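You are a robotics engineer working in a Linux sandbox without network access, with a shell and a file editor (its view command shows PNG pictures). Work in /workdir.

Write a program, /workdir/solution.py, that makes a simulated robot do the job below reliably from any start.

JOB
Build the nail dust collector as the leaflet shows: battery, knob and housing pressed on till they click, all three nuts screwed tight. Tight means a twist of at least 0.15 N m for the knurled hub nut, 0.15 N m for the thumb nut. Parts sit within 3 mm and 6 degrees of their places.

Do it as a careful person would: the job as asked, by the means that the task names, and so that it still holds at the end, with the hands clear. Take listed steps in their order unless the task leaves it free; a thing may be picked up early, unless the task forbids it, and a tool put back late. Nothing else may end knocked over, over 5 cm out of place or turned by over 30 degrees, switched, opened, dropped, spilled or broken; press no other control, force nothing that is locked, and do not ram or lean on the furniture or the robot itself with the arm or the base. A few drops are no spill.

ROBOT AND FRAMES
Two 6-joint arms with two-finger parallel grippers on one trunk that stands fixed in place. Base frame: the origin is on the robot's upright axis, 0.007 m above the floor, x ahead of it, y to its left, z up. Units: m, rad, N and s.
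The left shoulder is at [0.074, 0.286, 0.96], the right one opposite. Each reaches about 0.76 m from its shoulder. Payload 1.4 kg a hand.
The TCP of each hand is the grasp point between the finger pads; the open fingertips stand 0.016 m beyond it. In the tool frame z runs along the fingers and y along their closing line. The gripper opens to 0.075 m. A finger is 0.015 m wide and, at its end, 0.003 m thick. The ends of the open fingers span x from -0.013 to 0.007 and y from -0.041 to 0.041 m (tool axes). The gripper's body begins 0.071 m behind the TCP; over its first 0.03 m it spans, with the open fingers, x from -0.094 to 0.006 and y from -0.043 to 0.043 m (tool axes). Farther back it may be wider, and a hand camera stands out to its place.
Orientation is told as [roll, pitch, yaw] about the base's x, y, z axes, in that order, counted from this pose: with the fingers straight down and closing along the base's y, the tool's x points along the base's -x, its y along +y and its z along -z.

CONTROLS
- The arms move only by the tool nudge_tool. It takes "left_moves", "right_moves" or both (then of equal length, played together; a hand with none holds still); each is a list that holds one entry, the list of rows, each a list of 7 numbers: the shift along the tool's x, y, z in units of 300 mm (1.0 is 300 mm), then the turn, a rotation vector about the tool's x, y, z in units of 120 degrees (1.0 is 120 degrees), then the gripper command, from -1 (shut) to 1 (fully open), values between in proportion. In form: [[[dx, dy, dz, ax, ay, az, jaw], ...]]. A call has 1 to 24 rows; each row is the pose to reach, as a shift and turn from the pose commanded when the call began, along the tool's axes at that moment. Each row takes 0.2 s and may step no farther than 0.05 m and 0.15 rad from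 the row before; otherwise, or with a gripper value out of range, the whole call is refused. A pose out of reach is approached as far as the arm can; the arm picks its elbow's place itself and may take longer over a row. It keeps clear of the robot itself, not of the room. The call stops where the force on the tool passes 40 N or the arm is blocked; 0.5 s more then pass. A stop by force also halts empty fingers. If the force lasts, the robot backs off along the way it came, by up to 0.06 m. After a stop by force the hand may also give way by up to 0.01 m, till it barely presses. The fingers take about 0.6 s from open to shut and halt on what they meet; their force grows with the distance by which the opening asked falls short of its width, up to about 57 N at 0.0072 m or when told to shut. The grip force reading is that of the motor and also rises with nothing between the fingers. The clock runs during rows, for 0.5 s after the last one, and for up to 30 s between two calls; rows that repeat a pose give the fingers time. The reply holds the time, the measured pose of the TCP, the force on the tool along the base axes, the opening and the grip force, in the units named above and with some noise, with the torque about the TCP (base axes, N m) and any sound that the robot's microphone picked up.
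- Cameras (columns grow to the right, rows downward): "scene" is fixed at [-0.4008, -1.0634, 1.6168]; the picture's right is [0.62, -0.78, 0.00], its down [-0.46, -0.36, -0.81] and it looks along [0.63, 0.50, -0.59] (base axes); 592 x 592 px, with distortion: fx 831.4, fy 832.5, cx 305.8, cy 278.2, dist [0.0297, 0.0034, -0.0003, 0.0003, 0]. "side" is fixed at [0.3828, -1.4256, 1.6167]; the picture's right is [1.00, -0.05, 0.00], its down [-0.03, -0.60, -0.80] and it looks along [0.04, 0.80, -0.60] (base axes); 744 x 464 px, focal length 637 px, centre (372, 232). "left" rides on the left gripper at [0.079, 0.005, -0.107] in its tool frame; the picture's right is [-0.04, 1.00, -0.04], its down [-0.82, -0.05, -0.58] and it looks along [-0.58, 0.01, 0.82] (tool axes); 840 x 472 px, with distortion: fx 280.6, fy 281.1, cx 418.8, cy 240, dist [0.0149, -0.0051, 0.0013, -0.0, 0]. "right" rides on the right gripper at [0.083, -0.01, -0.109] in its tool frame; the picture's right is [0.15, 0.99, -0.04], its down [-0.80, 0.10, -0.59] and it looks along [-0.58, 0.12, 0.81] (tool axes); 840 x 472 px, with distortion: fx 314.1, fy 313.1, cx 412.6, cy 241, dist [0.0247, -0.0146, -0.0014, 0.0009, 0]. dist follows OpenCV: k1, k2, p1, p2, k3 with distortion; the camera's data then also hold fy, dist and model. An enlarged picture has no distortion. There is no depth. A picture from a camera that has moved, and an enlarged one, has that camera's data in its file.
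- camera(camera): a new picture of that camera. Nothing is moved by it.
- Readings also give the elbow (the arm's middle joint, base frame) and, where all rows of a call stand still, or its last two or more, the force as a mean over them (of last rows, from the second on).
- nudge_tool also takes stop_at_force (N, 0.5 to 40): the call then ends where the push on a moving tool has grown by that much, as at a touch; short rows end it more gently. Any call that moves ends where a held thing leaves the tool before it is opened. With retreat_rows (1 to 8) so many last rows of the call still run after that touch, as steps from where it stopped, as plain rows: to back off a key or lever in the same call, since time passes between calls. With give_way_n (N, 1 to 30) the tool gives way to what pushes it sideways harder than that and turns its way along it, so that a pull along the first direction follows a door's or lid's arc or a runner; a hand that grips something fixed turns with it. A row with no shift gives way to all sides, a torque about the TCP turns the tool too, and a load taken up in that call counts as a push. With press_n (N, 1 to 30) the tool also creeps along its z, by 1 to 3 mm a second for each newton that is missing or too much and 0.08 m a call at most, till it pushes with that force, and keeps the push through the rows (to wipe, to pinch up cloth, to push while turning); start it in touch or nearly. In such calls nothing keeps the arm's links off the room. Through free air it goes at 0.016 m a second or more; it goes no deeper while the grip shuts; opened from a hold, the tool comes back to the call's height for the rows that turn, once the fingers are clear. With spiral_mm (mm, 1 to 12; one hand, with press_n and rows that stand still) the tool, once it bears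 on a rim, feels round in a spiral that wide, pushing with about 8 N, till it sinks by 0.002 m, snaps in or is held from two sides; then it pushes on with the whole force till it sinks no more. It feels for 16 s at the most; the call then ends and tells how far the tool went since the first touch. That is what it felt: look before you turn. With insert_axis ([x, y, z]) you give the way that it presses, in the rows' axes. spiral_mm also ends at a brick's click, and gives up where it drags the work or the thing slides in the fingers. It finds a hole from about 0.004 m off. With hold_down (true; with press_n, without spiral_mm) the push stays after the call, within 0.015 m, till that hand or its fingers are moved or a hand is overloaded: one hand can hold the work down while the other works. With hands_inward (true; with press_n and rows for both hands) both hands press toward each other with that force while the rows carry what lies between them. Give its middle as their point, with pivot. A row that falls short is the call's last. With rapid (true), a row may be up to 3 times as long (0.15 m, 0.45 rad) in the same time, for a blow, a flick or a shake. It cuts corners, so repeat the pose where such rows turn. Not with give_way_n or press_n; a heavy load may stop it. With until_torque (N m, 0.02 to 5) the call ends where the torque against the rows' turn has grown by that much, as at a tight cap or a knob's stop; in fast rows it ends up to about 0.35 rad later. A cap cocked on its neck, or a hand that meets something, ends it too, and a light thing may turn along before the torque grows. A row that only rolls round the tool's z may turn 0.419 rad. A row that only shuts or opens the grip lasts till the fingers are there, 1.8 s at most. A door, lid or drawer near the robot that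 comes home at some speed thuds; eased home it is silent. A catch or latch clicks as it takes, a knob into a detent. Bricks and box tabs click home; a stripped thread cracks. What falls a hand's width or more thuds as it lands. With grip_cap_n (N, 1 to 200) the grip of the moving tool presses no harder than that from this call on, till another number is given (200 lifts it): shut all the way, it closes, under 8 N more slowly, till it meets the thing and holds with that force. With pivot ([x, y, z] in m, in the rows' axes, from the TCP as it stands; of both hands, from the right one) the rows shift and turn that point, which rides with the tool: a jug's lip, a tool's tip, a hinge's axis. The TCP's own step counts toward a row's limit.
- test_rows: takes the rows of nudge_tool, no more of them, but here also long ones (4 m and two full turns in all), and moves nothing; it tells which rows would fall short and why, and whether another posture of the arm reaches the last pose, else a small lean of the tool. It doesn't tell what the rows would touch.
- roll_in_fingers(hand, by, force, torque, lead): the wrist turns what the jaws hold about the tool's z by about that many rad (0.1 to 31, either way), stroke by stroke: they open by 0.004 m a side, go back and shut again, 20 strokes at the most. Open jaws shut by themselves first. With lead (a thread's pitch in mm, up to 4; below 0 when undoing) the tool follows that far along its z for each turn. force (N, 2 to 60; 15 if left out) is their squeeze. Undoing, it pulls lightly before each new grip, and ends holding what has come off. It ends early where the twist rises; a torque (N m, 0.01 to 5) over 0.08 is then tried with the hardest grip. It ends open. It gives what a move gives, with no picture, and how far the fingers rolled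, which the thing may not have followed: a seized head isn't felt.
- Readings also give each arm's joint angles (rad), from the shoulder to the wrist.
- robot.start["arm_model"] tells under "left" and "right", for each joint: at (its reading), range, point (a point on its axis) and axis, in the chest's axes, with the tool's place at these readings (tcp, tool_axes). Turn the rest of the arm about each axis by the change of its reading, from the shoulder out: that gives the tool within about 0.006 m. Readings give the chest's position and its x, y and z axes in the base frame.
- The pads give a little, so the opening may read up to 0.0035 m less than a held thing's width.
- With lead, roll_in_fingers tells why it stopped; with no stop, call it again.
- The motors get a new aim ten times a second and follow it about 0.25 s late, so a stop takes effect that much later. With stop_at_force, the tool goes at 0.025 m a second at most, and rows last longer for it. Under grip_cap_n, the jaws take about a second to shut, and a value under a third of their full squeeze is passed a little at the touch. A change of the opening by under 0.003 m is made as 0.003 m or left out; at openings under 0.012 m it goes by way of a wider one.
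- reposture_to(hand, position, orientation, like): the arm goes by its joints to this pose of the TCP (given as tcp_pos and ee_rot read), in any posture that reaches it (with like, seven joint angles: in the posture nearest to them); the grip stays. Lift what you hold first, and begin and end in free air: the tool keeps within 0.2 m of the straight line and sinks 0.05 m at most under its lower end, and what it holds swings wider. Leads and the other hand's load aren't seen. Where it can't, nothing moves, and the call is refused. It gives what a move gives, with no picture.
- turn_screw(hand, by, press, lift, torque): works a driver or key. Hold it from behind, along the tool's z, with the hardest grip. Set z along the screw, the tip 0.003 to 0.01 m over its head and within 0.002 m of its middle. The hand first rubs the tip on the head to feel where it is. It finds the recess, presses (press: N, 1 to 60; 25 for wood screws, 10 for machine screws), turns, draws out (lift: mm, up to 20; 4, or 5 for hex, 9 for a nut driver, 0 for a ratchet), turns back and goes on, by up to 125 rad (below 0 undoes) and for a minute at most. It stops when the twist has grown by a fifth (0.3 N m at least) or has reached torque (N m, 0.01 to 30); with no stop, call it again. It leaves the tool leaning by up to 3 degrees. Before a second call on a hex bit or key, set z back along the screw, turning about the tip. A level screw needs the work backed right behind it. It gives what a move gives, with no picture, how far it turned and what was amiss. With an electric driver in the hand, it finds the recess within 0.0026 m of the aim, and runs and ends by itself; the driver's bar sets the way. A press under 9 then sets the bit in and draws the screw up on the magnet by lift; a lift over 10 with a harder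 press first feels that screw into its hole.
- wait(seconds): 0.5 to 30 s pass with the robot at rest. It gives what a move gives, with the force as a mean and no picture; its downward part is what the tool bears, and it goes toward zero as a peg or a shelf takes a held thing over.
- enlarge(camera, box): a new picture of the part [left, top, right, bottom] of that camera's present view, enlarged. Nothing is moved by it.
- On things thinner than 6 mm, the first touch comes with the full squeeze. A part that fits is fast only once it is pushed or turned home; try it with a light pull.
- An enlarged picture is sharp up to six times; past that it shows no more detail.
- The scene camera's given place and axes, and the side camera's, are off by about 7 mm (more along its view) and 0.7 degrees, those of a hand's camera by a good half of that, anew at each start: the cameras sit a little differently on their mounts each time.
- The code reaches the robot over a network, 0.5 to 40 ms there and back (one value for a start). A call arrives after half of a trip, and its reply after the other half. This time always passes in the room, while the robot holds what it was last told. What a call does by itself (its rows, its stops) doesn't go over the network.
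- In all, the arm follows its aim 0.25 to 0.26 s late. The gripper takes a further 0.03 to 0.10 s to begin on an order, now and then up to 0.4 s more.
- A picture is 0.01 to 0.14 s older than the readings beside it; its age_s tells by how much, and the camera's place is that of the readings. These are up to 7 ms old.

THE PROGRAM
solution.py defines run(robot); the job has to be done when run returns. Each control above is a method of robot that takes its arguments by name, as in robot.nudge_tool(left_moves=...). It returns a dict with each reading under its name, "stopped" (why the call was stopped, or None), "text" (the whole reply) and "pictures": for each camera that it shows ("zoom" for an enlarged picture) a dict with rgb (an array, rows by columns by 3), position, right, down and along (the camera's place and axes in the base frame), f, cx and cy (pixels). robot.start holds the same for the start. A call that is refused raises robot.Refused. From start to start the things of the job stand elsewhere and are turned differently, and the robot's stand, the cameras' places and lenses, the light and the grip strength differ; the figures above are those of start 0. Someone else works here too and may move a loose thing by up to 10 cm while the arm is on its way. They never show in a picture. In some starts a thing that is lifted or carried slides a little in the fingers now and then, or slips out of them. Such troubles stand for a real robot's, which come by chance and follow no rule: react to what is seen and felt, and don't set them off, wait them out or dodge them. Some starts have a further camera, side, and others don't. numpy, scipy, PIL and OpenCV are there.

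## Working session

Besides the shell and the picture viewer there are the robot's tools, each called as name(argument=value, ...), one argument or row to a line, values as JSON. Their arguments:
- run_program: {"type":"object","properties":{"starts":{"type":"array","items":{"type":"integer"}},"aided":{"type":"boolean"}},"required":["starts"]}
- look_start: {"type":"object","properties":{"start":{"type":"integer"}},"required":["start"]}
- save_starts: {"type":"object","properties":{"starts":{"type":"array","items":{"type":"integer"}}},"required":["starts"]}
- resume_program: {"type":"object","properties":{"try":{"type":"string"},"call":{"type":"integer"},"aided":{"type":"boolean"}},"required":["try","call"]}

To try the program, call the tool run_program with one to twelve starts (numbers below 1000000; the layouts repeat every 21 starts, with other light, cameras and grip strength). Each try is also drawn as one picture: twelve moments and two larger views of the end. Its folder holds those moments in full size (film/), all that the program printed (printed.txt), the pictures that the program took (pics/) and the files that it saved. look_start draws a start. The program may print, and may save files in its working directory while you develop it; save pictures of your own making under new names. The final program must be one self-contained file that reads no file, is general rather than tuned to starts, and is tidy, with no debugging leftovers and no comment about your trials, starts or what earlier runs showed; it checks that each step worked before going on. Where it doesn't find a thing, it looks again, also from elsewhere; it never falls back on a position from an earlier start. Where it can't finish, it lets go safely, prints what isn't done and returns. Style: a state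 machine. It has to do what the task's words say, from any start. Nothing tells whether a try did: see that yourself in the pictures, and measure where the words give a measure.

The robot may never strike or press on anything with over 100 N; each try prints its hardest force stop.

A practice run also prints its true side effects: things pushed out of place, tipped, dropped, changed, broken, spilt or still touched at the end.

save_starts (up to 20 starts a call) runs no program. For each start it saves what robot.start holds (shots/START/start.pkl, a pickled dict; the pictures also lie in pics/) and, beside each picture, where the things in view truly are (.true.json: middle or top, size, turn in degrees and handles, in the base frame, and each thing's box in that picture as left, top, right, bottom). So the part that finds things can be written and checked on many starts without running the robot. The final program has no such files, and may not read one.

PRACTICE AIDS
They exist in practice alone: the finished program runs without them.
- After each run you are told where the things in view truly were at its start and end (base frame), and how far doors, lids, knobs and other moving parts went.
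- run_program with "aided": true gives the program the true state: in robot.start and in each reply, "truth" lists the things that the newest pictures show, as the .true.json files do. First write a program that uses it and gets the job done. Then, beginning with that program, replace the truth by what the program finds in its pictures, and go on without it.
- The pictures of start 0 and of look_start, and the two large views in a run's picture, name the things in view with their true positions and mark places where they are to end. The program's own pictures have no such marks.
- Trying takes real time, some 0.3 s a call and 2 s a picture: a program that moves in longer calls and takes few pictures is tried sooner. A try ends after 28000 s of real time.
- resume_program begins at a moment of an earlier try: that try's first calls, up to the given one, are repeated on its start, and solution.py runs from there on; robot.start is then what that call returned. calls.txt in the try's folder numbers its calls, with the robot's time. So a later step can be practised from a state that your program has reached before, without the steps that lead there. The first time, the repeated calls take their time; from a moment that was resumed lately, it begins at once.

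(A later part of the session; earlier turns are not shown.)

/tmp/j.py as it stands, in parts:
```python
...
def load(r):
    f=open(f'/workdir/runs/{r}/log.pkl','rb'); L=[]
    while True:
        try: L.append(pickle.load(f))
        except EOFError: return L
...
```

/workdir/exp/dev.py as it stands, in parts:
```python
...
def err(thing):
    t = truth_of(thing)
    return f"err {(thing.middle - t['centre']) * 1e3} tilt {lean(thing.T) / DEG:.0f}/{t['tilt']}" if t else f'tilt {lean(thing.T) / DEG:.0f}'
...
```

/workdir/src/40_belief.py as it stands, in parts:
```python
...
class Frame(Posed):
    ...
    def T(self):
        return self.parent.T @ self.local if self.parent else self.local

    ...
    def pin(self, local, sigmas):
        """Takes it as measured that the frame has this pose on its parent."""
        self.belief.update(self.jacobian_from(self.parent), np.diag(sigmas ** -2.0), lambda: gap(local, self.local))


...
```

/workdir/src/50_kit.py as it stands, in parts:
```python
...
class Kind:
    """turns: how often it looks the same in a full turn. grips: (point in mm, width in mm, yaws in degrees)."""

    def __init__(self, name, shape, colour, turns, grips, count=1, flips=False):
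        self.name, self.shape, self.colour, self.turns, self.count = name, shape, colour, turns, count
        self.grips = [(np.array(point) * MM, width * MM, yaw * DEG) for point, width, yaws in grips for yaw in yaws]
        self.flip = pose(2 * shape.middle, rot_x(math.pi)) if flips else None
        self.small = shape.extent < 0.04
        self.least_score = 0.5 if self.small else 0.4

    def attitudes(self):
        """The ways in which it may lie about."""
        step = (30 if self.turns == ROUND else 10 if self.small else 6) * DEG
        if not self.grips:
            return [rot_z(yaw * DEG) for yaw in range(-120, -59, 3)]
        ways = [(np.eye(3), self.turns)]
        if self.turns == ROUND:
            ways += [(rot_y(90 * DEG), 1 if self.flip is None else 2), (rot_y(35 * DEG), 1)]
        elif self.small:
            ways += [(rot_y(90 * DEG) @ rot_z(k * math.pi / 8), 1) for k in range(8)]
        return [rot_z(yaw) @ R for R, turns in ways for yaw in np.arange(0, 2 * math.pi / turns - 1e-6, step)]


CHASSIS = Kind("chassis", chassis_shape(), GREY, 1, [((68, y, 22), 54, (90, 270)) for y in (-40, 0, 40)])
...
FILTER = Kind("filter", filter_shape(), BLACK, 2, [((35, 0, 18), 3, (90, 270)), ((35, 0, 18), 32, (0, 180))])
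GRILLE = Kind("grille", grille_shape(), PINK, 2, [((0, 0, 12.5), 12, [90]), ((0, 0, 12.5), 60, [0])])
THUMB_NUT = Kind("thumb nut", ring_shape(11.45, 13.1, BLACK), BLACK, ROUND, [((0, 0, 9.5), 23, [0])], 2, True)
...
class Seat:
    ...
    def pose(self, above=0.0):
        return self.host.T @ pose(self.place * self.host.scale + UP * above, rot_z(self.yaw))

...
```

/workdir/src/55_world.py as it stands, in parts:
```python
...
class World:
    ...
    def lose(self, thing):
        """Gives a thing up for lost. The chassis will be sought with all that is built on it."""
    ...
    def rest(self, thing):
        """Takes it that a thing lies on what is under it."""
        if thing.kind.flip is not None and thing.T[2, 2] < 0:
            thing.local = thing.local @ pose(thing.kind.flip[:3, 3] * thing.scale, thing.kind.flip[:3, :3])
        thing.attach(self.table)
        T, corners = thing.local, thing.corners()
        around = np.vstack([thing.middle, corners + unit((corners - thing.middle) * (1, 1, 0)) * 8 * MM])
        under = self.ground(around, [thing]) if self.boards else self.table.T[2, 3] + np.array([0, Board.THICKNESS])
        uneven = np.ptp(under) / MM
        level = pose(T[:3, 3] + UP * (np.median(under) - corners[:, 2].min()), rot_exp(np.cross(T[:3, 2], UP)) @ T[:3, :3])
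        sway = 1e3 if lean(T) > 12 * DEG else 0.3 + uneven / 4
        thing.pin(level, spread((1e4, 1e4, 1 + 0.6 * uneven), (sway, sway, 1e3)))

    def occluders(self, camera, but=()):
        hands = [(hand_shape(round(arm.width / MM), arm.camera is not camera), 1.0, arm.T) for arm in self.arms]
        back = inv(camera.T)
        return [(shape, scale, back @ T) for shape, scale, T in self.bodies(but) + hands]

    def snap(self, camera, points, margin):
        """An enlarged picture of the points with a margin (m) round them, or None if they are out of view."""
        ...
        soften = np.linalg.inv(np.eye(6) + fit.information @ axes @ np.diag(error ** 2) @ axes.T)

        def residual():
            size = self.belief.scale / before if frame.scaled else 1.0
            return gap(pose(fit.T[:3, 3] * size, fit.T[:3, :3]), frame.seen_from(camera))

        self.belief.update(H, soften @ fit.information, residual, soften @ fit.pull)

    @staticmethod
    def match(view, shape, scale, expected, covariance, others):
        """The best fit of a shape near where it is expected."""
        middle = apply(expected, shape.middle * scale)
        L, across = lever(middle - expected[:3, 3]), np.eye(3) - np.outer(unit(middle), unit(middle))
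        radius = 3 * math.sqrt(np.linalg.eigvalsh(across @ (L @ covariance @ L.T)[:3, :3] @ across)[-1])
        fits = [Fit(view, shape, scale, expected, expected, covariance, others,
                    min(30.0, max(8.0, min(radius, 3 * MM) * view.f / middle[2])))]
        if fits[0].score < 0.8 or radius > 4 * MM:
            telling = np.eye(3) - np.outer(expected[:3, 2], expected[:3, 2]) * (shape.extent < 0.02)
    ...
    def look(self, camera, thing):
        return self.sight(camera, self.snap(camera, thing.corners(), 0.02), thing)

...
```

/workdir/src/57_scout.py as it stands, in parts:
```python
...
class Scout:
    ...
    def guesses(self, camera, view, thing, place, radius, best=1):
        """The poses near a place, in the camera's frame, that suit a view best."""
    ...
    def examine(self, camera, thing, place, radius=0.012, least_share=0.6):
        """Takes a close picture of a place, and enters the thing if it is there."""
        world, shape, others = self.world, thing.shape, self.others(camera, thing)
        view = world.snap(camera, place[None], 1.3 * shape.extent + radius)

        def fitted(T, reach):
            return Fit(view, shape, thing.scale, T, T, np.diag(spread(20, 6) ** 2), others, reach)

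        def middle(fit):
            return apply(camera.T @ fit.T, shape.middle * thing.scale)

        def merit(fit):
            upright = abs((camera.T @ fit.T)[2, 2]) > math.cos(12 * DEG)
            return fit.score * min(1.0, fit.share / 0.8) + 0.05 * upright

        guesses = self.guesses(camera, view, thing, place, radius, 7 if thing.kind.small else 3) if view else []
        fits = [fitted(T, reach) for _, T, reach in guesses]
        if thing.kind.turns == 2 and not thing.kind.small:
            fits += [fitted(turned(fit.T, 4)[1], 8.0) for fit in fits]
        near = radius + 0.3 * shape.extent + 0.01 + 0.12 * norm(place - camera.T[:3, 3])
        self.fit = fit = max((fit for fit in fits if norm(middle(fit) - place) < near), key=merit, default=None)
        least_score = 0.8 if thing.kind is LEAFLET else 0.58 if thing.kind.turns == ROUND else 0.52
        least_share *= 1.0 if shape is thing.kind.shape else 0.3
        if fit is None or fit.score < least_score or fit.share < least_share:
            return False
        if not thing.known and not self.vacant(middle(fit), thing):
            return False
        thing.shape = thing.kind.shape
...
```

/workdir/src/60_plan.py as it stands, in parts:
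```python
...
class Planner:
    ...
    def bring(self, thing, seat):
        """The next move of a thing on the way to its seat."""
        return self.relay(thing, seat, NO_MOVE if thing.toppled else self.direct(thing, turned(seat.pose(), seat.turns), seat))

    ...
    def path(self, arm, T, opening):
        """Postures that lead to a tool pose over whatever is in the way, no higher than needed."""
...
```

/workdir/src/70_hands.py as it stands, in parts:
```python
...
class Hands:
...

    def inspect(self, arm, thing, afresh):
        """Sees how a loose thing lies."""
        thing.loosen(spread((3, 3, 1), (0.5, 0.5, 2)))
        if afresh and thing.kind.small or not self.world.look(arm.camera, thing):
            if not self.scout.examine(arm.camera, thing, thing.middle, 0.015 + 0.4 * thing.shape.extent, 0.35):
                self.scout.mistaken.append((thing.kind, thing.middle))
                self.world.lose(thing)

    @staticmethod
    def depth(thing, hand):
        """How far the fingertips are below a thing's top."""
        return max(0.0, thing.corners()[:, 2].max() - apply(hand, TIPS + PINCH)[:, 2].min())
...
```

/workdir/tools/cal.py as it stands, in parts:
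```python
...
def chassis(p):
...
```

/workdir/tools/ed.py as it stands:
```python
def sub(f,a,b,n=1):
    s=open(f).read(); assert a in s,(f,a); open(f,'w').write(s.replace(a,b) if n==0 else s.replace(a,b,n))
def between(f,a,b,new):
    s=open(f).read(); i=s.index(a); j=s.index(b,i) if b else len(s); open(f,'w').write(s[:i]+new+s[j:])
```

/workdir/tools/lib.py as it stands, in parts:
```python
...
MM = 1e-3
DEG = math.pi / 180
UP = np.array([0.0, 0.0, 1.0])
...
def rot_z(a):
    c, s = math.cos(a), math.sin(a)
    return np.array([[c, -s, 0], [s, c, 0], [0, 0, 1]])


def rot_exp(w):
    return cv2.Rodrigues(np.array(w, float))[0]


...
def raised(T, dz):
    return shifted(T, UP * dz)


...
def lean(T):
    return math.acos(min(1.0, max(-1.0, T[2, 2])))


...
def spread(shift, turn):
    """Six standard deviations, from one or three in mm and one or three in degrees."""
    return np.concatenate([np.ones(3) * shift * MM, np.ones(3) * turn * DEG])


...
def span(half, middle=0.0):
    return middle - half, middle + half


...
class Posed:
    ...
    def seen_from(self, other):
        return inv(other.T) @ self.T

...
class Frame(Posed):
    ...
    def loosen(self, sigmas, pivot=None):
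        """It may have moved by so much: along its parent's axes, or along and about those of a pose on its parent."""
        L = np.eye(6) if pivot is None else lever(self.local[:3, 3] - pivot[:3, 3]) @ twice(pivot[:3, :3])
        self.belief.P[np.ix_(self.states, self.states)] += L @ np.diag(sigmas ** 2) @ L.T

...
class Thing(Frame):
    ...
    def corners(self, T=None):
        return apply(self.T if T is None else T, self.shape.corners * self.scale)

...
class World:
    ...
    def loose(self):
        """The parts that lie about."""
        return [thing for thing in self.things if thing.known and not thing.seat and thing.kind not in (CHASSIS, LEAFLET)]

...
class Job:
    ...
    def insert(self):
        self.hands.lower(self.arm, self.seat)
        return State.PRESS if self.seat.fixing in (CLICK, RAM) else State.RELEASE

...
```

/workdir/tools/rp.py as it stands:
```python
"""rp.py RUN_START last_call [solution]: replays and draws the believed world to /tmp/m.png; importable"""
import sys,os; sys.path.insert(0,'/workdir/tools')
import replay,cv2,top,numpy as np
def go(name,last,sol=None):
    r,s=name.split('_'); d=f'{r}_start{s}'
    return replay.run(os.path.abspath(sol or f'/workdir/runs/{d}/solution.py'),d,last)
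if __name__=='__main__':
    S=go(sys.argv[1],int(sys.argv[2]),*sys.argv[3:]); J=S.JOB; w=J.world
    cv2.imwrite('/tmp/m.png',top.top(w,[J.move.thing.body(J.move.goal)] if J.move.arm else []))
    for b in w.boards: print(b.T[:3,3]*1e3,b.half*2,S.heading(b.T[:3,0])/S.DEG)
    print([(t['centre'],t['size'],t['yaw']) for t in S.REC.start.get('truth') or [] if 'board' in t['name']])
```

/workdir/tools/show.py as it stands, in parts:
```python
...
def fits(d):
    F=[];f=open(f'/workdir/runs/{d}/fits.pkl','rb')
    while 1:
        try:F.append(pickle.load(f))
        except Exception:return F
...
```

```bash
cd /workdir && cat > /tmp/dw.py <<'E'
import glob,pickle,sys,numpy as np
# soft holds: commanded opening 9..14 mm; sequences
rows=[]
for f in sorted(sum([glob.glob(f'/workdir/runs/{r}_*/log.pkl') for r in sys.argv[1:]],[])):
    F=open(f,'rb'); n=-1; seq=[];cur=None
    while True:
        try: name,kw,d=pickle.load(F)
        except Exception: break
        n+=1
        if name!='nudge_tool': continue
        h='left' if 'left_moves' in kw else 'right'; R=np.array(kw[h+'_moves'][0]); c=(R[-1,6]+1)/2*75
        if cur is not None and abs(c-cur)>1e-6:
            rows.append((f.split('/')[3],cur,seq)); seq=[];cur=None
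        if 9<c<13.5:
            cur=c; seq.append((n,len(R),d[h+'_gripper_width']*1e3,d[h+'_grip_force'],np.abs(R[:,:6]).max()>1e-6,d['stopped']))
N=0
for f,c,s in rows:
    k=[i for i,x in enumerate(s) if x[4]]
    if not k or k[0]==0: continue
    s=s[k[0]-1:]; N+=1
    w=np.array([x[2] for x in s]); F=np.array([x[3] for x in s])
    if F[0]<.4: continue
    if np.ptp(w)>.25 or F.min()<1.3 or w[0]-c>.35:
        print(f,s[0][0],'cmd %.2f'%c,' '.join('%.1f/%.1f%s'%(x[2],x[3],'S' if x[5] else '') for x in s[:12]))
print(N)
E
python /tmp/dw.py 021 022 023
```

```text
021_start149 164 cmd 11.41 11.6/3.0 11.6/3.2 11.6/3.0 11.6/3.2 11.6/3.3 11.6/3.1 11.6/3.0 11.6/3.3 11.6/2.6 12.2/6.1
021_start149 194 cmd 11.41 11.9/3.2 11.6/1.7 11.6/2.3 11.6/2.2 11.6/2.0 11.6/2.5 11.6/2.3 11.6/2.4 11.6/1.8 11.6/2.1 11.9/4.0 12.2/5.0
021_start149 228 cmd 11.38 11.6/2.1 11.6/2.3 11.6/2.4 11.6/1.4 11.6/2.3 11.6/2.3 11.6/2.3 11.9/4.6
021_start149 254 cmd 11.37 11.6/3.7 11.6/3.3 11.6/3.6 11.6/3.5 11.6/3.2 11.6/3.1 11.6/3.8 11.6/3.4 11.6/2.9 11.6/3.4 11.6/3.3 11.6/2.9
021_start150 190 cmd 11.22 11.6/2.4 11.6/2.9 11.6/3.0 11.6/1.9 11.6/2.9 11.6/2.4 11.6/2.3 11.6/2.4 11.6/3.0 11.9/5.3
021_start150 220 cmd 11.24 11.6/2.4 11.6/3.0 11.6/2.6 11.6/2.7 11.6/2.5 11.6/2.7 11.6/3.0 11.6/2.3 11.6/3.0 11.6/2.5 11.9/5.2 11.9/6.0
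021_start150 255 cmd 11.27 11.6/2.1 11.6/2.7 11.6/2.4 11.6/2.5 11.6/2.9 11.6/2.5 11.6/3.0 11.6/2.6 11.6/2.7 11.6/2.7 11.6/2.6 11.6/2.7
021_start154 220 cmd 11.00 11.2/1.1 11.2/1.3 11.2/1.0 11.2/1.1 11.2/1.6 11.2/1.5 11.2/1.7 11.2/2.1 11.5/1.4 11.5/1.4 10.9/55.9
021_start154 254 cmd 10.99 11.5/3.6 11.5/3.3 11.5/3.2 11.5/3.5 11.5/3.3 11.5/3.5 11.5/3.2 11.5/4.0 11.5/3.8 11.5/2.9 11.5/3.6 11.5/3.6
021_start154 294 cmd 10.99 11.5/3.7 11.5/3.4 11.5/3.1 11.5/3.3 11.5/3.0
021_start154 315 cmd 10.98 11.2/3.5 11.2/3.3 11.2/3.5 11.2/3.9 11.2/4.0 11.2/2.9 11.8/6.9
021_start154 340 cmd 10.98 11.5/3.6 11.5/3.4 11.5/3.7 11.5/4.0 11.5/3.5
021_start154 364 cmd 10.98 11.2/1.7 11.2/1.7 11.2/1.9 11.2/1.9 11.2/2.1 11.2/2.4 11.8/5.1
021_start155 170 cmd 12.16 12.4/2.4 12.4/1.0 12.4/1.8 12.4/1.7 12.4/1.9 12.4/1.6 12.4/2.1 13.0/4.9
021_start155 196 cmd 12.16 12.7/2.9 12.7/3.5 12.7/3.1 12.7/3.4 12.7/3.2 12.7/3.0 12.7/2.3 12.7/3.0 13.2/6.1
021_start155 232 cmd 12.16 12.4/1.9 12.4/1.9 12.4/1.6 12.4/2.5 12.4/1.9 12.4/2.0 12.4/2.1 13.0/4.9
021_start155 258 cmd 12.18 12.4/2.6 12.4/2.3 12.4/2.2 12.4/2.3 12.4/2.6 12.4/2.7 12.4/2.5 12.4/2.0 13.0/4.9
021_start156 153 cmd 11.02 11.5/2.3 11.5/2.2 11.5/2.5 11.5/2.7 11.5/2.4
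021_start156 172 cmd 11.01 11.5/3.3 11.5/3.2 11.5/3.1 11.5/2.6 11.5/2.6 11.5/3.4 11.5/3.2 11.5/3.4 11.5/3.3 11.5/3.1 11.5/3.1 11.5/3.3
021_start156 267 cmd 11.04 11.5/2.8 11.5/3.2 11.5/3.3 11.5/2.6 11.5/3.2 11.5/2.6 11.5/3.7 11.5/3.0 11.5/2.8 11.5/3.1 11.5/3.0 11.5/3.4
021_start156 314 cmd 11.04 11.4/3.7 11.4/4.0 11.4/4.2 11.4/4.3 11.4/4.3 12.3/9.1 12.5/9.3
021_start156 401 cmd 11.01 11.4/3.8 11.4/4.0 11.4/3.9 11.4/3.6 11.4/3.4 11.4/3.7 11.4/3.5 11.4/3.2 11.4/4.0 11.4/3.8 11.4/3.2 11.0/2.5S
021_start156 554 cmd 11.02 11.2/2.3 11.2/2.4 11.2/2.8 11.2/2.2 11.2/2.1 11.2/2.4 11.2/2.9 11.2/2.3 11.2/2.0 11.7/4.8 11.8/4.7 11.8/5.5
021_start158 197 cmd 11.84 12.0/2.1 12.0/2.1 12.0/1.8 12.0/1.6 12.0/2.5 12.0/1.6 12.0/2.1 12.2/3.3 12.6/5.4
021_start158 228 cmd 11.83 12.0/1.3 12.0/1.2 12.0/1.3 12.0/1.9 12.0/1.7 12.0/1.9 12.0/1.8 12.0/1.9 12.0/1.7 12.4/4.8 12.6/5.8
021_start158 260 cmd 11.83 12.0/1.9 12.0/2.0 12.0/2.2 12.0/1.1 12.0/2.2 12.0/1.5 12.0/1.5 12.0/1.9 12.0/2.0 12.0/1.8 12.0/2.2 12.0/2.2
021_start158 324 cmd 11.83 12.2/3.2 12.2/3.4 12.2/3.1 12.2/3.5 12.2/3.2 12.2/3.4 12.2/3.6 12.2/3.0 12.2/3.5 12.2/3.3 12.2/3.7 12.2/3.9
021_start158 380 cmd 11.83 12.2/1.5 12.2/1.2 12.2/1.6 12.2/2.0 12.2/1.6 12.2/1.1 12.2/1.1 11.8/57.3
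021_start161 149 cmd 12.16 12.7/3.0 12.7/3.4 12.7/3.5 12.7/3.9 12.7/3.2 12.7/3.5 12.7/3.6 12.7/3.7 12.7/3.5 13.4/11.7
021_start161 284 cmd 12.16 12.2/2.5 12.2/2.2 12.2/2.4 12.2/1.9 12.2/2.1 12.2/2.4 12.2/3.2 12.2/2.5 12.2/2.2 12.2/2.7 12.2/2.6 12.2/2.7
021_start161 337 cmd 12.17 12.3/2.5 12.3/2.1 12.3/1.6 12.3/2.3 12.3/2.7 12.3/2.2 12.3/2.1 12.3/1.8 12.3/2.0 12.3/2.1 12.9/4.8
021_start161 374 cmd 12.14 12.7/3.7 12.7/3.5 12.7/2.9 12.7/3.1 12.7/3.3
021_start161 397 cmd 12.16 12.3/3.4 12.3/3.8 12.3/3.6 12.3/3.7 12.3/4.1 12.3/3.7 12.3/4.3 12.3/3.9 13.3/8.8
021_start162 159 cmd 11.58 11.5/1.9 11.5/2.4 11.5/2.2 11.5/2.4 11.5/2.0 11.5/1.9 11.5/2.3 11.5/1.9 11.5/2.4 11.5/1.6 11.8/3.1 12.3/6.7
021_start162 193 cmd 11.59 11.8/3.6 11.8/3.2 11.8/3.1 11.8/3.0 11.8/3.2 11.8/2.7 11.8/2.7 12.6/7.7
021_start164 185 cmd 11.28 11.3/3.1 11.3/2.9 11.3/3.3 11.3/3.2 11.3/3.3 11.3/3.1 11.3/3.9 11.3/3.8 11.3/3.3 11.3/3.3 11.3/2.8 11.3/3.5
021_start164 252 cmd 11.28 11.3/2.8 11.3/2.0 11.3/2.8 11.3/2.4 11.3/3.0 11.3/2.0 11.3/2.1 11.3/2.8 11.3/2.5 11.3/2.4 11.3/2.3 11.3/2.1
021_start164 363 cmd 11.26 11.7/3.6 11.7/4.2 11.7/3.6 11.7/3.5 11.7/3.5 11.7/3.6 11.7/3.2 11.7/3.5 12.6/8.7
021_start167 150 cmd 12.06 12.5/4.4 12.5/4.2 12.5/4.6 12.5/4.5 12.5/4.4 12.5/4.5 12.5/3.6 13.2/8.5
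021_start167 205 cmd 12.07 12.4/5.0 12.4/4.7 12.4/4.9 12.4/5.0 12.4/4.9 12.4/4.7 12.4/4.6 12.4/4.3 13.2/9.8
021_start167 256 cmd 12.07 11.8/7.5 11.8/8.0 11.8/7.4 11.8/7.8 11.8/7.9 11.8/8.0 11.8/7.7 11.8/8.2 11.8/8.1 11.8/7.1 11.8/8.0 11.8/7.6
021_start167 439 cmd 12.08 12.6/4.1 12.6/4.2 12.6/4.1 12.6/3.9 12.6/4.4 12.6/4.1
021_start167 491 cmd 12.08 12.5/2.6 12.5/2.3 12.5/2.6 12.5/2.2 12.5/2.3 12.4/1.3 12.4/1.4 12.7/4.0
022_start172 218 cmd 10.99 11.6/3.3 11.6/2.2 11.6/2.8 11.6/2.9 11.6/2.9 11.6/2.8 11.6/2.7 11.9/5.9 12.2/6.6
022_start172 248 cmd 10.99 11.1/3.1 11.1/3.1 11.1/2.5 11.1/2.1 11.1/3.0 11.1/2.7 11.1/2.1 11.6/6.5
022_start172 274 cmd 10.99 11.1/2.7 11.1/2.7 11.1/2.3 11.1/2.4 11.1/3.1 11.1/2.2 11.1/2.7 11.6/5.2 11.6/6.0
022_start172 304 cmd 10.99 11.6/3.7 11.6/3.9 11.6/3.8 11.6/3.6 11.6/3.6
022_start172 324 cmd 11.00 11.6/3.6 11.6/3.2 11.6/3.6 11.6/3.5 11.6/3.4 11.6/3.2 11.6/3.3 11.6/3.2 11.6/3.3 11.6/3.1 11.6/3.1 12.2/7.5
022_start173 158 cmd 11.38 11.5/2.8 11.5/2.8 11.5/3.2 11.5/3.1 11.5/2.8 11.5/2.6 12.3/6.9
022_start173 182 cmd 11.37 11.8/1.8 11.8/1.5 11.8/1.6 11.8/1.8 11.8/1.8 11.8/1.8 11.8/1.2 11.5/52.7
022_start173 210 cmd 11.37 11.5/2.7 11.5/3.3 11.5/2.8 11.5/2.8 11.5/3.2 11.5/3.0 11.5/3.0 11.5/3.1 11.5/3.2 11.5/3.0 11.5/2.4 11.5/1.9
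022_start173 255 cmd 11.38 11.8/3.1 11.8/3.4 11.8/3.2 11.8/3.0 11.8/3.3 11.8/2.9
022_start173 275 cmd 11.38 11.5/2.5 11.5/2.2 11.5/2.2 11.5/2.5 11.5/2.4 11.5/2.5 11.5/2.5 12.0/5.7
022_start174 157 cmd 11.08 11.4/1.6 11.4/1.0 11.4/1.3 11.4/1.9 11.4/1.9 11.4/1.3 11.8/3.6 12.0/4.2
022_start174 208 cmd 11.07 11.4/3.0 11.4/3.0 11.4/3.3 11.4/3.4 11.4/2.9 11.4/3.4 11.4/3.8 12.3/8.2
022_start174 234 cmd 11.06 11.1/2.3 11.1/2.7 11.1/1.8 11.1/2.3 11.1/2.8 11.1/1.9 11.1/2.4 11.1/2.5 11.7/5.9 11.8/6.0
022_start174 264 cmd 11.06 11.2/2.1 11.2/2.1 11.2/2.1 11.2/1.6 11.2/2.2 11.2/2.4 11.2/1.6 11.8/4.7
022_start177 194 cmd 11.00 11.2/2.0 11.2/1.9 11.2/2.2 11.2/2.1 11.2/1.4 11.2/2.3 11.9/5.0 11.9/5.3
022_start177 221 cmd 11.01 11.5/3.9 11.5/3.1 11.5/3.4 11.5/3.0 11.5/3.6 12.1/6.0 12.2/7.9
022_start177 266 cmd 11.00 11.5/2.3 11.5/2.3 11.5/2.3 11.5/2.2 11.3/2.0 11.3/1.2 11.3/1.5 10.6/0.1 10.6/0.1 10.6/0.1 10.6/0.0
022_start177 324 cmd 11.00 11.3/4.4 11.3/4.7 11.3/4.0 11.3/4.4 11.3/4.4 11.3/4.0 11.3/3.8 11.3/3.9 11.3/4.2 11.3/4.1 11.3/4.1 11.3/4.4
022_start178 257 cmd 11.24 11.5/2.9 11.5/3.1 11.5/3.2 11.5/2.8 11.5/3.4 11.5/2.8 11.5/3.4 12.6/7.7
022_start178 285 cmd 11.27 11.5/1.5 11.5/1.5 11.5/0.2 11.5/0.1
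022_start178 319 cmd 11.22 13.6/10.4 13.6/9.6 13.3/9.8
022_start178 360 cmd 11.28 11.5/2.9 11.5/1.4 11.5/2.0 11.5/2.2 11.5/2.2 11.5/2.4 11.5/2.2 11.5/1.7 11.5/1.8 12.3/4.7
022_start178 401 cmd 11.28 11.9/3.0 11.9/2.5 11.9/2.3 11.9/2.6 11.9/3.2 11.9/2.6
022_start178 422 cmd 11.28 11.5/1.7 11.5/2.0 11.5/1.0 11.5/1.8 11.5/1.7 11.5/2.2 11.5/1.7 11.9/3.3 12.3/4.7
022_start178 471 cmd 11.28 11.9/2.9 11.9/3.0 11.9/3.1 11.9/2.9 11.9/3.1 11.9/2.7 12.6/6.7 12.6/7.0 12.6/7.3
022_start180 187 cmd 11.78 12.0/3.4 12.0/3.6S 12.0/3.7 12.0/3.6 12.0/3.3 12.0/3.3 12.0/3.7 12.0/3.4 12.0/3.3 12.9/8.8
022_start180 216 cmd 11.79 12.0/1.6 12.0/2.0 12.0/1.2 12.0/1.4 12.0/1.3 12.0/1.6 12.0/2.0 12.6/4.5
022_start180 262 cmd 11.80 12.0/2.4 12.0/2.2 12.0/2.2 12.0/2.5 12.0/2.3 12.0/2.2 12.6/5.5 12.6/6.8
022_start180 313 cmd 11.80 12.0/1.1 12.0/1.8 12.0/1.6 12.0/1.7 12.0/1.4 12.0/1.7 12.0/1.8 12.6/4.7
022_start181 308 cmd 12.31 12.4/4.1 12.4/4.1 12.0/0.1S 12.0/0.1
022_start181 329 cmd 12.31 12.4/2.3 12.4/2.2 12.4/2.3 12.4/2.0 12.4/2.6 12.4/2.3 12.4/2.5 12.8/6.1
022_start181 355 cmd 12.31 12.4/2.8 12.4/2.4 12.4/2.5 12.4/2.3 12.4/2.1 12.4/1.8 12.8/4.9 12.8/6.3
022_start181 381 cmd 12.30 12.4/3.8 12.4/2.9 12.4/3.0 12.4/3.1 12.4/3.5 12.4/3.5 12.4/3.5 12.4/3.2 13.6/8.2
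022_start181 413 cmd 12.30 12.4/4.6 12.4/4.0 12.4/3.7 12.4/4.1 12.4/4.1 12.4/4.6 12.4/4.2 12.4/4.1 12.4/4.3 12.4/3.8 12.4/4.4 13.6/9.3
022_start183 194 cmd 11.59 12.0/1.5 12.0/1.9 12.0/1.8 12.0/1.8 12.0/1.4 12.0/1.7 12.0/3.2 12.2/3.5 12.5/5.0
022_start183 222 cmd 11.61 12.0/3.3 12.0/3.1 12.0/3.8 12.0/4.0 12.0/3.7 12.0/3.4 12.7/8.3
022_start183 250 cmd 11.61 12.0/3.1 12.0/2.9 12.0/2.8 12.0/2.9 12.0/2.9 12.0/3.1 12.0/3.1 12.0/2.9 12.5/6.8
022_start183 278 cmd 11.60 12.0/2.0 12.0/2.0 12.0/1.5 12.0/2.3 12.0/2.2 12.0/1.5 12.2/4.5
022_start184 174 cmd 11.76 11.9/1.5 11.9/1.9 11.9/2.0 11.9/1.7 11.9/1.6 11.9/1.7 11.9/1.9 12.6/4.2
022_start184 202 cmd 11.77 12.2/4.0 12.2/3.3 12.2/3.9 12.2/4.0 12.2/3.9 12.2/3.3 12.2/3.7 12.2/3.5 13.3/7.7
022_start184 262 cmd 11.79 11.9/2.3 11.9/1.6 11.9/1.8 11.9/2.3 11.9/2.6 11.9/1.5 12.2/2.6 12.6/5.3
022_start184 289 cmd 11.78 12.2/3.0 12.2/3.6 12.2/3.1 12.2/3.6 12.2/2.9
022_start184 309 cmd 11.78 12.2/2.5 12.2/1.8 12.2/2.2 12.2/2.1 12.2/2.5 12.2/2.2 12.2/2.3 12.2/2.1 12.2/1.8 12.2/1.8
022_start186 218 cmd 11.48 12.0/3.2 12.0/2.9 12.0/3.4 12.0/3.1 12.0/2.5 12.0/3.4 12.0/2.8 12.0/3.2 12.0/3.0 12.0/3.4 12.0/3.3 12.0/3.1
022_start186 257 cmd 11.47 11.7/2.3 11.7/2.3 11.7/2.2 11.7/2.3 11.7/2.3 11.7/2.3 11.7/2.4 12.3/4.8 12.3/5.5
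022_start186 287 cmd 11.47 11.7/2.0 11.7/1.7 11.7/2.2 11.7/1.5 11.7/1.5 11.7/2.0 11.7/1.7 11.7/2.1 11.7/2.1 11.7/2.3 11.7/2.0 11.7/1.9
022_start186 353 cmd 11.47 12.0/3.4 12.0/3.7 12.0/3.7 12.0/3.7 12.0/3.6 12.0/4.1
022_start186 372 cmd 11.47 12.0/2.9 12.0/3.1 12.0/2.9 12.0/2.9 12.0/2.8 12.0/2.8 12.0/3.2 12.6/7.1
022_start187 157 cmd 11.19 11.6/4.2 11.6/4.2 11.6/3.9 11.6/3.8 11.6/3.2 11.6/4.0
022_start187 178 cmd 11.19 11.2/2.8 11.2/3.5 11.2/2.8 11.2/2.7 11.2/2.9 11.2/2.5 11.2/2.8 11.2/2.9 11.2/2.4 11.8/5.8 12.0/6.5
022_start187 210 cmd 11.17 11.6/3.9 11.6/3.0 11.6/4.1 11.6/3.8 11.6/3.9 11.6/3.5 11.6/3.3 12.2/7.3 12.4/9.6
022_start187 239 cmd 11.18 11.6/2.8 11.6/3.5 11.6/3.2 11.6/2.9 11.6/3.3 11.6/3.5 12.4/7.5 12.6/8.6 12.6/9.0
022_start187 294 cmd 11.19 11.6/2.0 11.6/1.9 11.6/1.8 11.6/1.0 11.6/1.1 11.6/1.1 10.8/56.4 11.2/57.7 11.2/58.8
023_start190 223 cmd 11.38 11.3/2.6 11.3/2.3 11.3/2.4 11.3/3.2 11.3/2.5 11.3/2.8 11.3/2.3 12.2/6.9 12.2/7.0
023_start190 251 cmd 11.35 11.5/2.6 11.5/2.2 11.5/2.1 11.5/2.7 11.5/1.7 11.5/1.9 11.5/2.0 12.0/5.1 12.2/5.3
023_start190 282 cmd 11.34 11.8/3.0 11.8/3.4 11.8/3.3 11.8/3.2 11.8/2.9 11.8/3.0
023_start190 304 cmd 11.34 11.5/3.2 11.5/2.9 11.5/3.0 11.5/3.1 11.5/3.4 11.3/2.3S 11.3/2.2 11.3/2.5 11.3/2.2 11.3/1.8 11.3/2.2 11.3/2.4
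023_start190 341 cmd 11.34 11.8/1.1 11.8/1.3 11.8/1.4 11.8/1.5 11.8/1.2
023_start190 362 cmd 11.34 11.5/3.3 11.5/3.1 11.5/3.4 11.5/3.1 11.5/2.5 11.5/3.0 11.5/3.1 11.5/3.3 11.5/3.3 11.5/3.7 12.4/7.6
023_start191 150 cmd 11.38 12.0/2.5 12.0/2.7 12.0/2.8 12.0/2.7 12.0/2.7 12.0/3.0 12.0/2.4 12.0/2.5 12.0/2.0 12.0/2.8 12.0/2.5 12.5/5.7
023_start191 186 cmd 11.37 12.0/1.6 11.4/1.5 11.6/3.2 11.6/2.4 11.6/3.0 11.4/2.7 11.4/2.2 11.4/2.6 11.6/2.4 11.6/2.3 11.6/2.7 11.6/2.7
023_start191 261 cmd 11.37 11.8/2.1 11.8/2.6 11.8/2.0 11.8/1.6 11.8/2.3 11.8/1.3 12.1/3.8 12.1/3.4
023_start191 287 cmd 11.36 11.6/2.1 11.6/2.8 11.6/2.4 11.6/2.7 11.6/2.6 11.6/2.0 12.0/4.7 12.1/5.6
023_start191 313 cmd 11.35 11.6/2.5 11.6/2.6 11.6/2.3 11.6/2.3 11.6/2.6 11.6/2.3 11.6/2.4 11.6/2.3 12.0/4.7
023_start197 193 cmd 12.21 12.5/1.9 12.5/1.9 12.5/1.8 12.5/2.3 12.5/1.9 12.5/2.4 12.5/1.8 12.5/1.8 13.0/4.8
023_start197 221 cmd 12.20 12.6/3.4 12.6/3.3 12.6/3.0 12.6/3.0 12.6/3.4 12.6/3.0 12.5/2.9 13.1/5.6
023_start197 247 cmd 12.21 12.6/2.8 12.6/2.7 12.6/2.6 12.6/2.3 12.6/2.5 12.6/2.6 12.6/2.2 13.3/5.4
023_start197 275 cmd 12.22 12.6/1.9 12.6/1.8 12.6/1.3 12.6/1.2 12.6/1.5 12.6/1.6 12.6/1.4 12.8/4.8
023_start198 179 cmd 11.01 11.1/2.2 11.1/2.4 11.1/2.6 11.1/2.9 11.1/2.8 11.1/3.0 11.1/2.8 11.1/2.5 11.1/3.0 11.1/2.9 11.1/2.8 11.1/2.8
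023_start198 227 cmd 11.03 11.4/4.1 12.1/0.3 11.4/3.7 11.4/3.6 11.4/4.3 11.4/3.6 11.4/4.1 11.4/4.5 11.4/3.5 12.2/7.7
023_start198 260 cmd 11.02 11.1/3.2 11.1/2.5 11.1/2.2 11.1/2.9 11.1/2.5 11.2/2.8 11.1/2.8 11.1/2.9 11.1/3.0 11.1/1.7 11.7/6.0 11.7/5.9
023_start198 294 cmd 11.02 11.4/3.7 11.4/3.2 11.4/3.6 11.4/3.0 11.4/3.5 11.4/2.8 11.4/3.3
023_start198 316 cmd 11.02 11.6/4.4 11.6/3.9 11.6/4.6 11.6/4.5 11.6/4.3 11.6/3.9 11.6/4.0 11.6/4.3 11.6/3.4 11.6/4.0 11.6/4.2 11.6/4.0
023_start200 171 cmd 11.88 12.2/1.4 12.2/2.0 12.2/2.2 12.2/1.6 12.2/1.4 12.2/1.7 12.2/1.8 12.2/2.0 11.9/56.3
023_start200 200 cmd 11.88 12.2/3.7 12.2/3.9 12.2/3.5 12.2/3.4 12.2/3.2 12.2/3.6 12.2/3.9 13.0/7.3 13.1/8.1 13.0/8.8
023_start200 233 cmd 11.88 12.1/2.1 12.1/2.4 12.1/2.6 12.1/2.6 12.1/2.2 12.1/2.6 12.4/5.3 12.6/6.4
023_start200 279 cmd 11.89 12.4/4.0 12.4/4.0 12.4/3.5 12.4/4.2 12.4/3.6 12.4/4.1 12.4/3.6 12.4/4.0 12.4/3.6 13.1/8.0
023_start200 619 cmd 12.00 12.1/0.5 12.1/0.1 12.1/0.0
023_start203 220 cmd 12.18 12.8/3.5 12.8/3.6 12.8/3.6 12.8/3.4 12.8/3.6 12.8/3.4 12.8/4.1 12.8/3.3 13.7/8.2
023_start203 250 cmd 12.17 12.4/1.5 12.4/2.5 12.4/2.1 12.4/1.9 12.4/2.1 12.4/1.9 12.8/3.6
023_start203 303 cmd 12.18 12.4/1.6 12.4/1.6 12.4/1.6 12.4/1.3 12.4/2.2 12.4/1.7 12.8/2.6 12.8/3.9 13.0/4.7
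023_start203 354 cmd 12.17 12.4/1.8 12.4/1.5 12.4/2.1 12.4/1.7 12.4/1.2 12.4/1.5 12.4/1.5 12.4/1.7 13.0/4.4
023_start206 174 cmd 11.30 11.6/3.1 11.6/3.3 11.6/3.7 11.6/3.4 11.6/2.6 11.6/3.2 12.4/6.9 12.4/7.9
023_start206 221 cmd 11.31 11.6/1.6 11.6/2.3 11.6/1.6 11.6/1.5 11.6/2.3 11.6/1.9 11.6/1.9 11.6/1.5 11.9/4.5
023_start206 271 cmd 11.31 11.6/2.7 11.6/3.7 11.6/3.5 11.6/3.3 11.6/3.2 11.6/3.3 11.6/3.6 12.4/6.2 12.4/7.4
023_start206 320 cmd 11.31 11.9/0.8 11.3/2.6 11.3/2.7 11.3/2.2 11.3/2.6 11.3/2.9 11.3/2.4 11.3/2.4 11.3/3.2 11.3/3.1 11.3/2.8 11.3/1.9
023_start206 357 cmd 11.30 11.6/1.1 11.6/1.8 11.3/0.2 11.3/0.1
023_start207 248 cmd 11.38 11.9/4.0 11.9/3.7 11.9/3.5 11.9/3.8 11.9/3.1 11.9/2.7 11.9/3.4 11.9/3.8 11.9/3.6 11.9/3.2 11.9/3.6 11.9/2.9
023_start207 289 cmd 11.38 11.9/2.3 11.9/2.4 11.9/2.3 11.9/2.7 11.9/2.5 11.9/2.2 11.9/2.0 12.4/5.3
023_start207 317 cmd 11.38 11.9/2.4 11.9/2.0 11.9/2.0 11.9/2.6 11.9/1.8 11.9/1.9 12.2/3.8 12.4/4.3
023_start207 345 cmd 11.39 11.9/3.6 11.9/3.4 11.9/3.3 11.9/4.2 11.9/3.0 11.9/3.5
023_start207 364 cmd 11.39 11.9/4.1 11.9/4.0 11.9/4.3 11.9/4.1 11.9/3.9 11.9/4.0 11.9/3.2 11.9/4.0 12.7/8.4
023_start208 184 cmd 11.18 11.5/3.4 11.5/4.2 11.5/3.6 11.5/3.8 11.5/3.9 11.5/3.9 11.5/4.0 11.5/3.5 11.5/3.7 11.5/4.0 11.5/3.9 11.5/3.7
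023_start208 224 cmd 11.17 11.2/2.7 11.2/2.2 11.2/2.6 11.2/2.6 11.2/2.9 11.9/6.4 11.9/7.3
023_start208 248 cmd 11.18 11.5/3.6 11.5/3.9 11.5/4.2 11.5/3.8 11.5/4.3 11.5/3.6 11.5/3.8 11.5/3.9 12.3/9.5
023_start208 303 cmd 11.18 11.5/3.8 11.5/3.8 11.5/3.6 11.5/3.9 11.5/4.1 11.5/4.0 11.5/3.8 11.5/3.6 11.5/3.7 11.5/3.8 11.5/3.9 11.5/3.2
023_start209 149 cmd 12.07 12.2/3.9 12.2/2.9 12.2/3.0 12.2/3.6 12.2/3.4 12.2/4.0 12.2/3.5 12.2/3.6 13.1/8.4
023_start209 236 cmd 12.06 12.1/2.3 12.1/2.5 12.1/2.9 12.1/2.4 12.1/2.3 12.1/2.4 12.6/4.9 12.8/6.6
023_start209 352 cmd 12.06 12.4/0.7 12.4/0.0 12.4/0.0
023_start209 374 cmd 12.06 12.4/1.3 12.4/1.2 12.4/1.2 12.4/1.6 12.4/1.1
023_start209 393 cmd 12.06 12.4/3.4 12.4/2.8 12.4/3.5 12.4/3.2 12.4/3.8 12.4/3.7 12.4/3.5 13.3/7.5
023_start209 444 cmd 12.06 12.6/0.5 12.1/2.1
023_start209 461 cmd 12.06 12.1/3.0 12.1/2.6 12.1/2.4 12.1/2.2 12.1/2.3 12.1/2.0 12.1/2.1 12.1/1.7 12.1/2.5 12.1/2.2 12.8/6.1 12.8/6.0
206
```

```bash
cd /workdir && export OMP_NUM_THREADS=1 && cat > /tmp/t2.py <<'E'
import sys,time; sys.path.insert(0,'/workdir/tools')
import rp, numpy as np
m=rp.go('023_206',369)
J=m.JOB; w=J.world; P=J.planner
np.set_printoptions(precision=3,suppress=True)
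t=[t for t in w.loose() if t.kind is m.DAMPER][0]
P.pick_gap=.016
foot=t.corners()[:,2].min()-w.table.T[2,3]; print(foot, w.chassis.corners()[:,2].min()-w.table.T[2,3],t.middle,m.err(t))
t.pin(m.raised(t.local,-foot),m.spread((1e4,1e4,1),1e3)); print(t.middle,m.err(t),m.err(w.chassis),t.corners()[:,2].min()-w.table.T[2,3])
t0=time.time();mv=P.bring(t,J.seat); print(time.time()-t0,mv.cost,mv.hand,mv.goal)
E
python /tmp/t2.py 2>&1 | tail -12; sed -n 1,102p src/40_belief.py | sed -n 30,102p; grep -n -A14 'def grille_shape' src/25_parts.py
```

```text
CHOOSE: no damper is in sight and in reach
stop at 370
quit
-0.0041132114395029395 -0.0008672839314071146 [ 0.444 -0.21   0.745] err [-0.998  4.971 -7.488] tilt 89/90
[ 0.443 -0.208  0.748] err [-1.908  7.106 -3.592] tilt 88/90 err [-0.602  6.422 -3.796] tilt 0/0 -0.00021982599156311622
0.6850016117095947 24.43343448225834 [[-0.867  0.084  0.491  0.438]
 [ 0.074  0.996 -0.042 -0.207]
 [-0.493  0.    -0.87   0.761]
 [ 0.     0.     0.     1.   ]] [[ 0.011 -1.     0.     0.445]
 [ 0.     0.     1.    -0.38 ]
 [-1.    -0.011  0.     0.759]
 [ 0.     0.     0.     1.   ]]
            change = gain @ (information @ (residual() + H @ done) + pull) - done
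            done += change
            for member in self.members:
                member.correct(change[member.states])
        self.P -= gain @ information @ PH.T
        self.P = (self.P + self.P.T) / 2


class Posed:
    """Something with a pose T, and a jacobian that tells how the filter's state nudges it."""
    scaled = False

    def seen_from(self, other):
        return inv(other.T) @ self.T

    def jacobian_from(self, other):
        T = other.T
        return twice(T[:3, :3].T) @ (self.jacobian() - lever(self.T[:3, 3] - T[:3, 3]) @ other.jacobian())


class Frame(Posed):
    """An uncertain pose that rides on a parent, or stands in the base frame."""

    def __init__(self, belief, parent, local, sigmas):
        self.belief, self.parent, self.local = belief, parent, local
        self.states = belief.enlist(self, sigmas)

    @property
    def T(self):
        return self.parent.T @ self.local if self.parent else self.local

    def correct(self, change):
        self.local = nudged(self.local, change)

    def jacobian(self):
        J, R = np.zeros((6, Belief.SIZE)), np.eye(3)
        if self.parent:
            R = self.parent.T[:3, :3]
            J = lever(R @ self.local[:3, 3]) @ self.parent.jacobian()
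        J[:, self.states] = twice(R)
        return J

    def attach(self, parent):
        H, P = self.jacobian_from(parent), self.belief.P
        self.local, self.parent = self.seen_from(parent), parent
        P[self.states] = H @ P
        P[:, self.states] = P @ H.T

    def loosen(self, sigmas, pivot=None):
        """It may have moved by so much: along its parent's axes, or along and about those of a pose on its parent."""
        L = np.eye(6) if pivot is None else lever(self.local[:3, 3] - pivot[:3, 3]) @ twice(pivot[:3, :3])
        self.belief.P[np.ix_(self.states, self.states)] += L @ np.diag(sigmas ** 2) @ L.T

    def put(self, parent, T, sigmas):
        self.parent, self.local = parent, inv(parent.T) @ T
        self.belief.P[self.states] = self.belief.P[:, self.states] = 0.0
        self.loosen(sigmas)

    def pin(self, local, sigmas):
        """Takes it as measured that the frame has this pose on its parent."""
        self.belief.update(self.jacobian_from(self.parent), np.diag(sigmas ** -2.0), lambda: gap(local, self.local))


def camera_pose(picture):
    U, _, V = np.linalg.svd(np.array([picture["right"], picture["down"], picture["along"]]).T)
    return pose(picture["position"], U @ V)


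class Camera(Frame):
    def __init__(self, belief, name, picture, arm=None):
        self.name, self.whole = name, View(picture)
        self.given = inv(arm.reading) @ camera_pose(picture) if arm else camera_pose(picture)
        super().__init__(belief, arm, self.given, spread(5, 0.4) if arm else spread(9, 0.7))
59:def grille_shape():
60-    s = Shape(2.5)
61-    for k in (-1, 1):
62-        s.box(span(62), (k * 56, k * 62), (0, 4), PINK, 0.6, "x")
63-        s.box((k * 53.2, k * 62), span(57), (0, 4), PINK, 0.6, "y")
64-        s.box(span(12), (k * 59, k * 80), (0, 4), PINK, 1.2)
65-        s.hole(0, k * STUD_Y, 4, 3.6)
66-    for i in range(-3, 4):
67-        s.box(span(3, 14 * i), span(57), (0, 4), PINK, 0.6, "y")
68-    s.box(span(6), span(30), (4, 18), PINK, 3)
69-    return s.done()
70-
71-
72-def motor_shape():
73-    s = Shape(1.5)
```

```bash
cd /workdir && export OMP_NUM_THREADS=1 && python - <<'E'
import sys; sys.path.insert(0,'tools')
from ed import *
# lookalikes
sub('src/50_kit.py','''    """turns: how often it looks the same in a full turn. grips: (point in mm, width in mm, yaws in degrees)."""

    def __init__(self, name, shape, colour, turns, grips, count=1, flips=False):''','''    """turns: how often it looks the same in a full turn. grips: (point in mm, width in mm, yaws in degrees).
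    repeats: shifts along its x (mm) after which it looks much the same."""

    def __init__(self, name, shape, colour, turns, grips, count=1, flips=False, repeats=()):''')
sub('src/50_kit.py','''        self.least_score = 0.5 if self.small else 0.4
''','''        self.least_score = 0.5 if self.small else 0.4
        self.lookalikes = [pose((x * MM, 0, 0)) for x in repeats] + [pose(R=rot_z(90 * DEG))] * (turns == 2 and not self.small)
''')
sub('src/50_kit.py','((0, 0, 12.5), 60, [0])])','((0, 0, 12.5), 60, [0])], repeats=span(14))')
sub('src/57_scout.py','''        view = world.snap(camera, place[None], 1.3 * shape.extent + radius)
''','''        view = world.snap(camera, place[None], 1.3 * shape.extent + radius)
        if not view:
            return False
''')
between('src/57_scout.py','        guesses = self.guesses(camera, view, thing, place, radius, 7','        near = radius','''        fits = [fitted(T, reach) for _, T, reach in self.guesses(camera, view, thing, place, radius, 7 if thing.kind.small else 3)]
        if thing.known:
            fits.append(fitted(thing.seen_from(camera), 12.0))
        fits += [fitted(fit.T @ change, 8.0) for fit in fits for change in thing.kind.lookalikes]
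''')
between('src/70_hands.py','    def inspect(self','    @staticmethod\n    def depth','''    def inspect(self, arm, thing, afresh):
        """Sees how a loose thing lies."""
        def found(radius):
            return self.scout.examine(arm.camera, thing, thing.middle, radius + 0.4 * thing.shape.extent, 0.35)

        thing.loosen(spread((3, 3, 1), (0.5, 0.5, 2)))
        if not (afresh and thing.kind is not CHASSIS and found(0.015) or self.world.look(arm.camera, thing) or found(0.04)):
            self.scout.mistaken.append((thing.kind, thing.middle))
            self.world.lose(thing)

''')
between('src/55_world.py','        uneven = np.ptp(under)','    def occluders','''        uneven, foot = np.ptp(under) / MM, corners[:, 2].min()
        height, doubt = (under.min(), 1) if foot < under.min() else (np.median(under), 1 + 0.6 * uneven)
        level = pose(T[:3, 3] + UP * (height - foot), rot_exp(np.cross(T[:3, 2], UP)) @ T[:3, :3])
        sway = 1e3 if lean(T) > 12 * DEG else 0.3 + uneven / 4
        thing.pin(level, spread((1e4, 1e4, doubt), (sway, sway, 1e3)))

''')
E
sed -n '/def examine/,/def leads/p' src/57_scout.py | sed -n 14,26p; sed -n '/def rest/,/def occl/p' src/55_world.py; cat tools/ed.py
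```

```text
        def merit(fit):
            upright = abs((camera.T @ fit.T)[2, 2]) > math.cos(12 * DEG)
            return fit.score * min(1.0, fit.share / 0.8) + 0.05 * upright

        fits = [fitted(T, reach) for _, T, reach in self.guesses(camera, view, thing, place, radius, 7 if thing.kind.small else 3)]
        if thing.known:
            fits.append(fitted(thing.seen_from(camera), 12.0))
        fits += [fitted(fit.T @ change, 8.0) for fit in fits for change in thing.kind.lookalikes]
        near = radius + 0.3 * shape.extent + 0.01 + 0.12 * norm(place - camera.T[:3, 3])
        self.fit = fit = max((fit for fit in fits if norm(middle(fit) - place) < near), key=merit, default=None)
        least_score = 0.8 if thing.kind is LEAFLET else 0.58 if thing.kind.turns == ROUND else 0.52
        least_share *= 1.0 if shape is thing.kind.shape else 0.3
        if fit is None or fit.score < least_score or fit.share < least_share:
    def rest(self, thing):
        """Takes it that a thing lies on what is under it."""
        if thing.kind.flip is not None and thing.T[2, 2] < 0:
            thing.local = thing.local @ pose(thing.kind.flip[:3, 3] * thing.scale, thing.kind.flip[:3, :3])
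        thing.attach(self.table)
        T, corners = thing.local, thing.corners()
        around = np.vstack([thing.middle, corners + unit((corners - thing.middle) * (1, 1, 0)) * 8 * MM])
        under = self.ground(around, [thing]) if self.boards else self.table.T[2, 3] + np.array([0, Board.THICKNESS])
        uneven, foot = np.ptp(under) / MM, corners[:, 2].min()
        height, doubt = (under.min(), 1) if foot < under.min() else (np.median(under), 1 + 0.6 * uneven)
        level = pose(T[:3, 3] + UP * (height - foot), rot_exp(np.cross(T[:3, 2], UP)) @ T[:3, :3])
        sway = 1e3 if lean(T) > 12 * DEG else 0.3 + uneven / 4
        thing.pin(level, spread((1e4, 1e4, doubt), (sway, sway, 1e3)))

    def occluders(self, camera, but=()):
def sub(f,a,b,n=1):
    s=open(f).read(); assert a in s,(f,a); open(f,'w').write(s.replace(a,b) if n==0 else s.replace(a,b,n))
def between(f,a,b,new):
    s=open(f).read(); i=s.index(a); j=s.index(b,i) if b else len(s); open(f,'w').write(s[:i]+new+s[j:])
```

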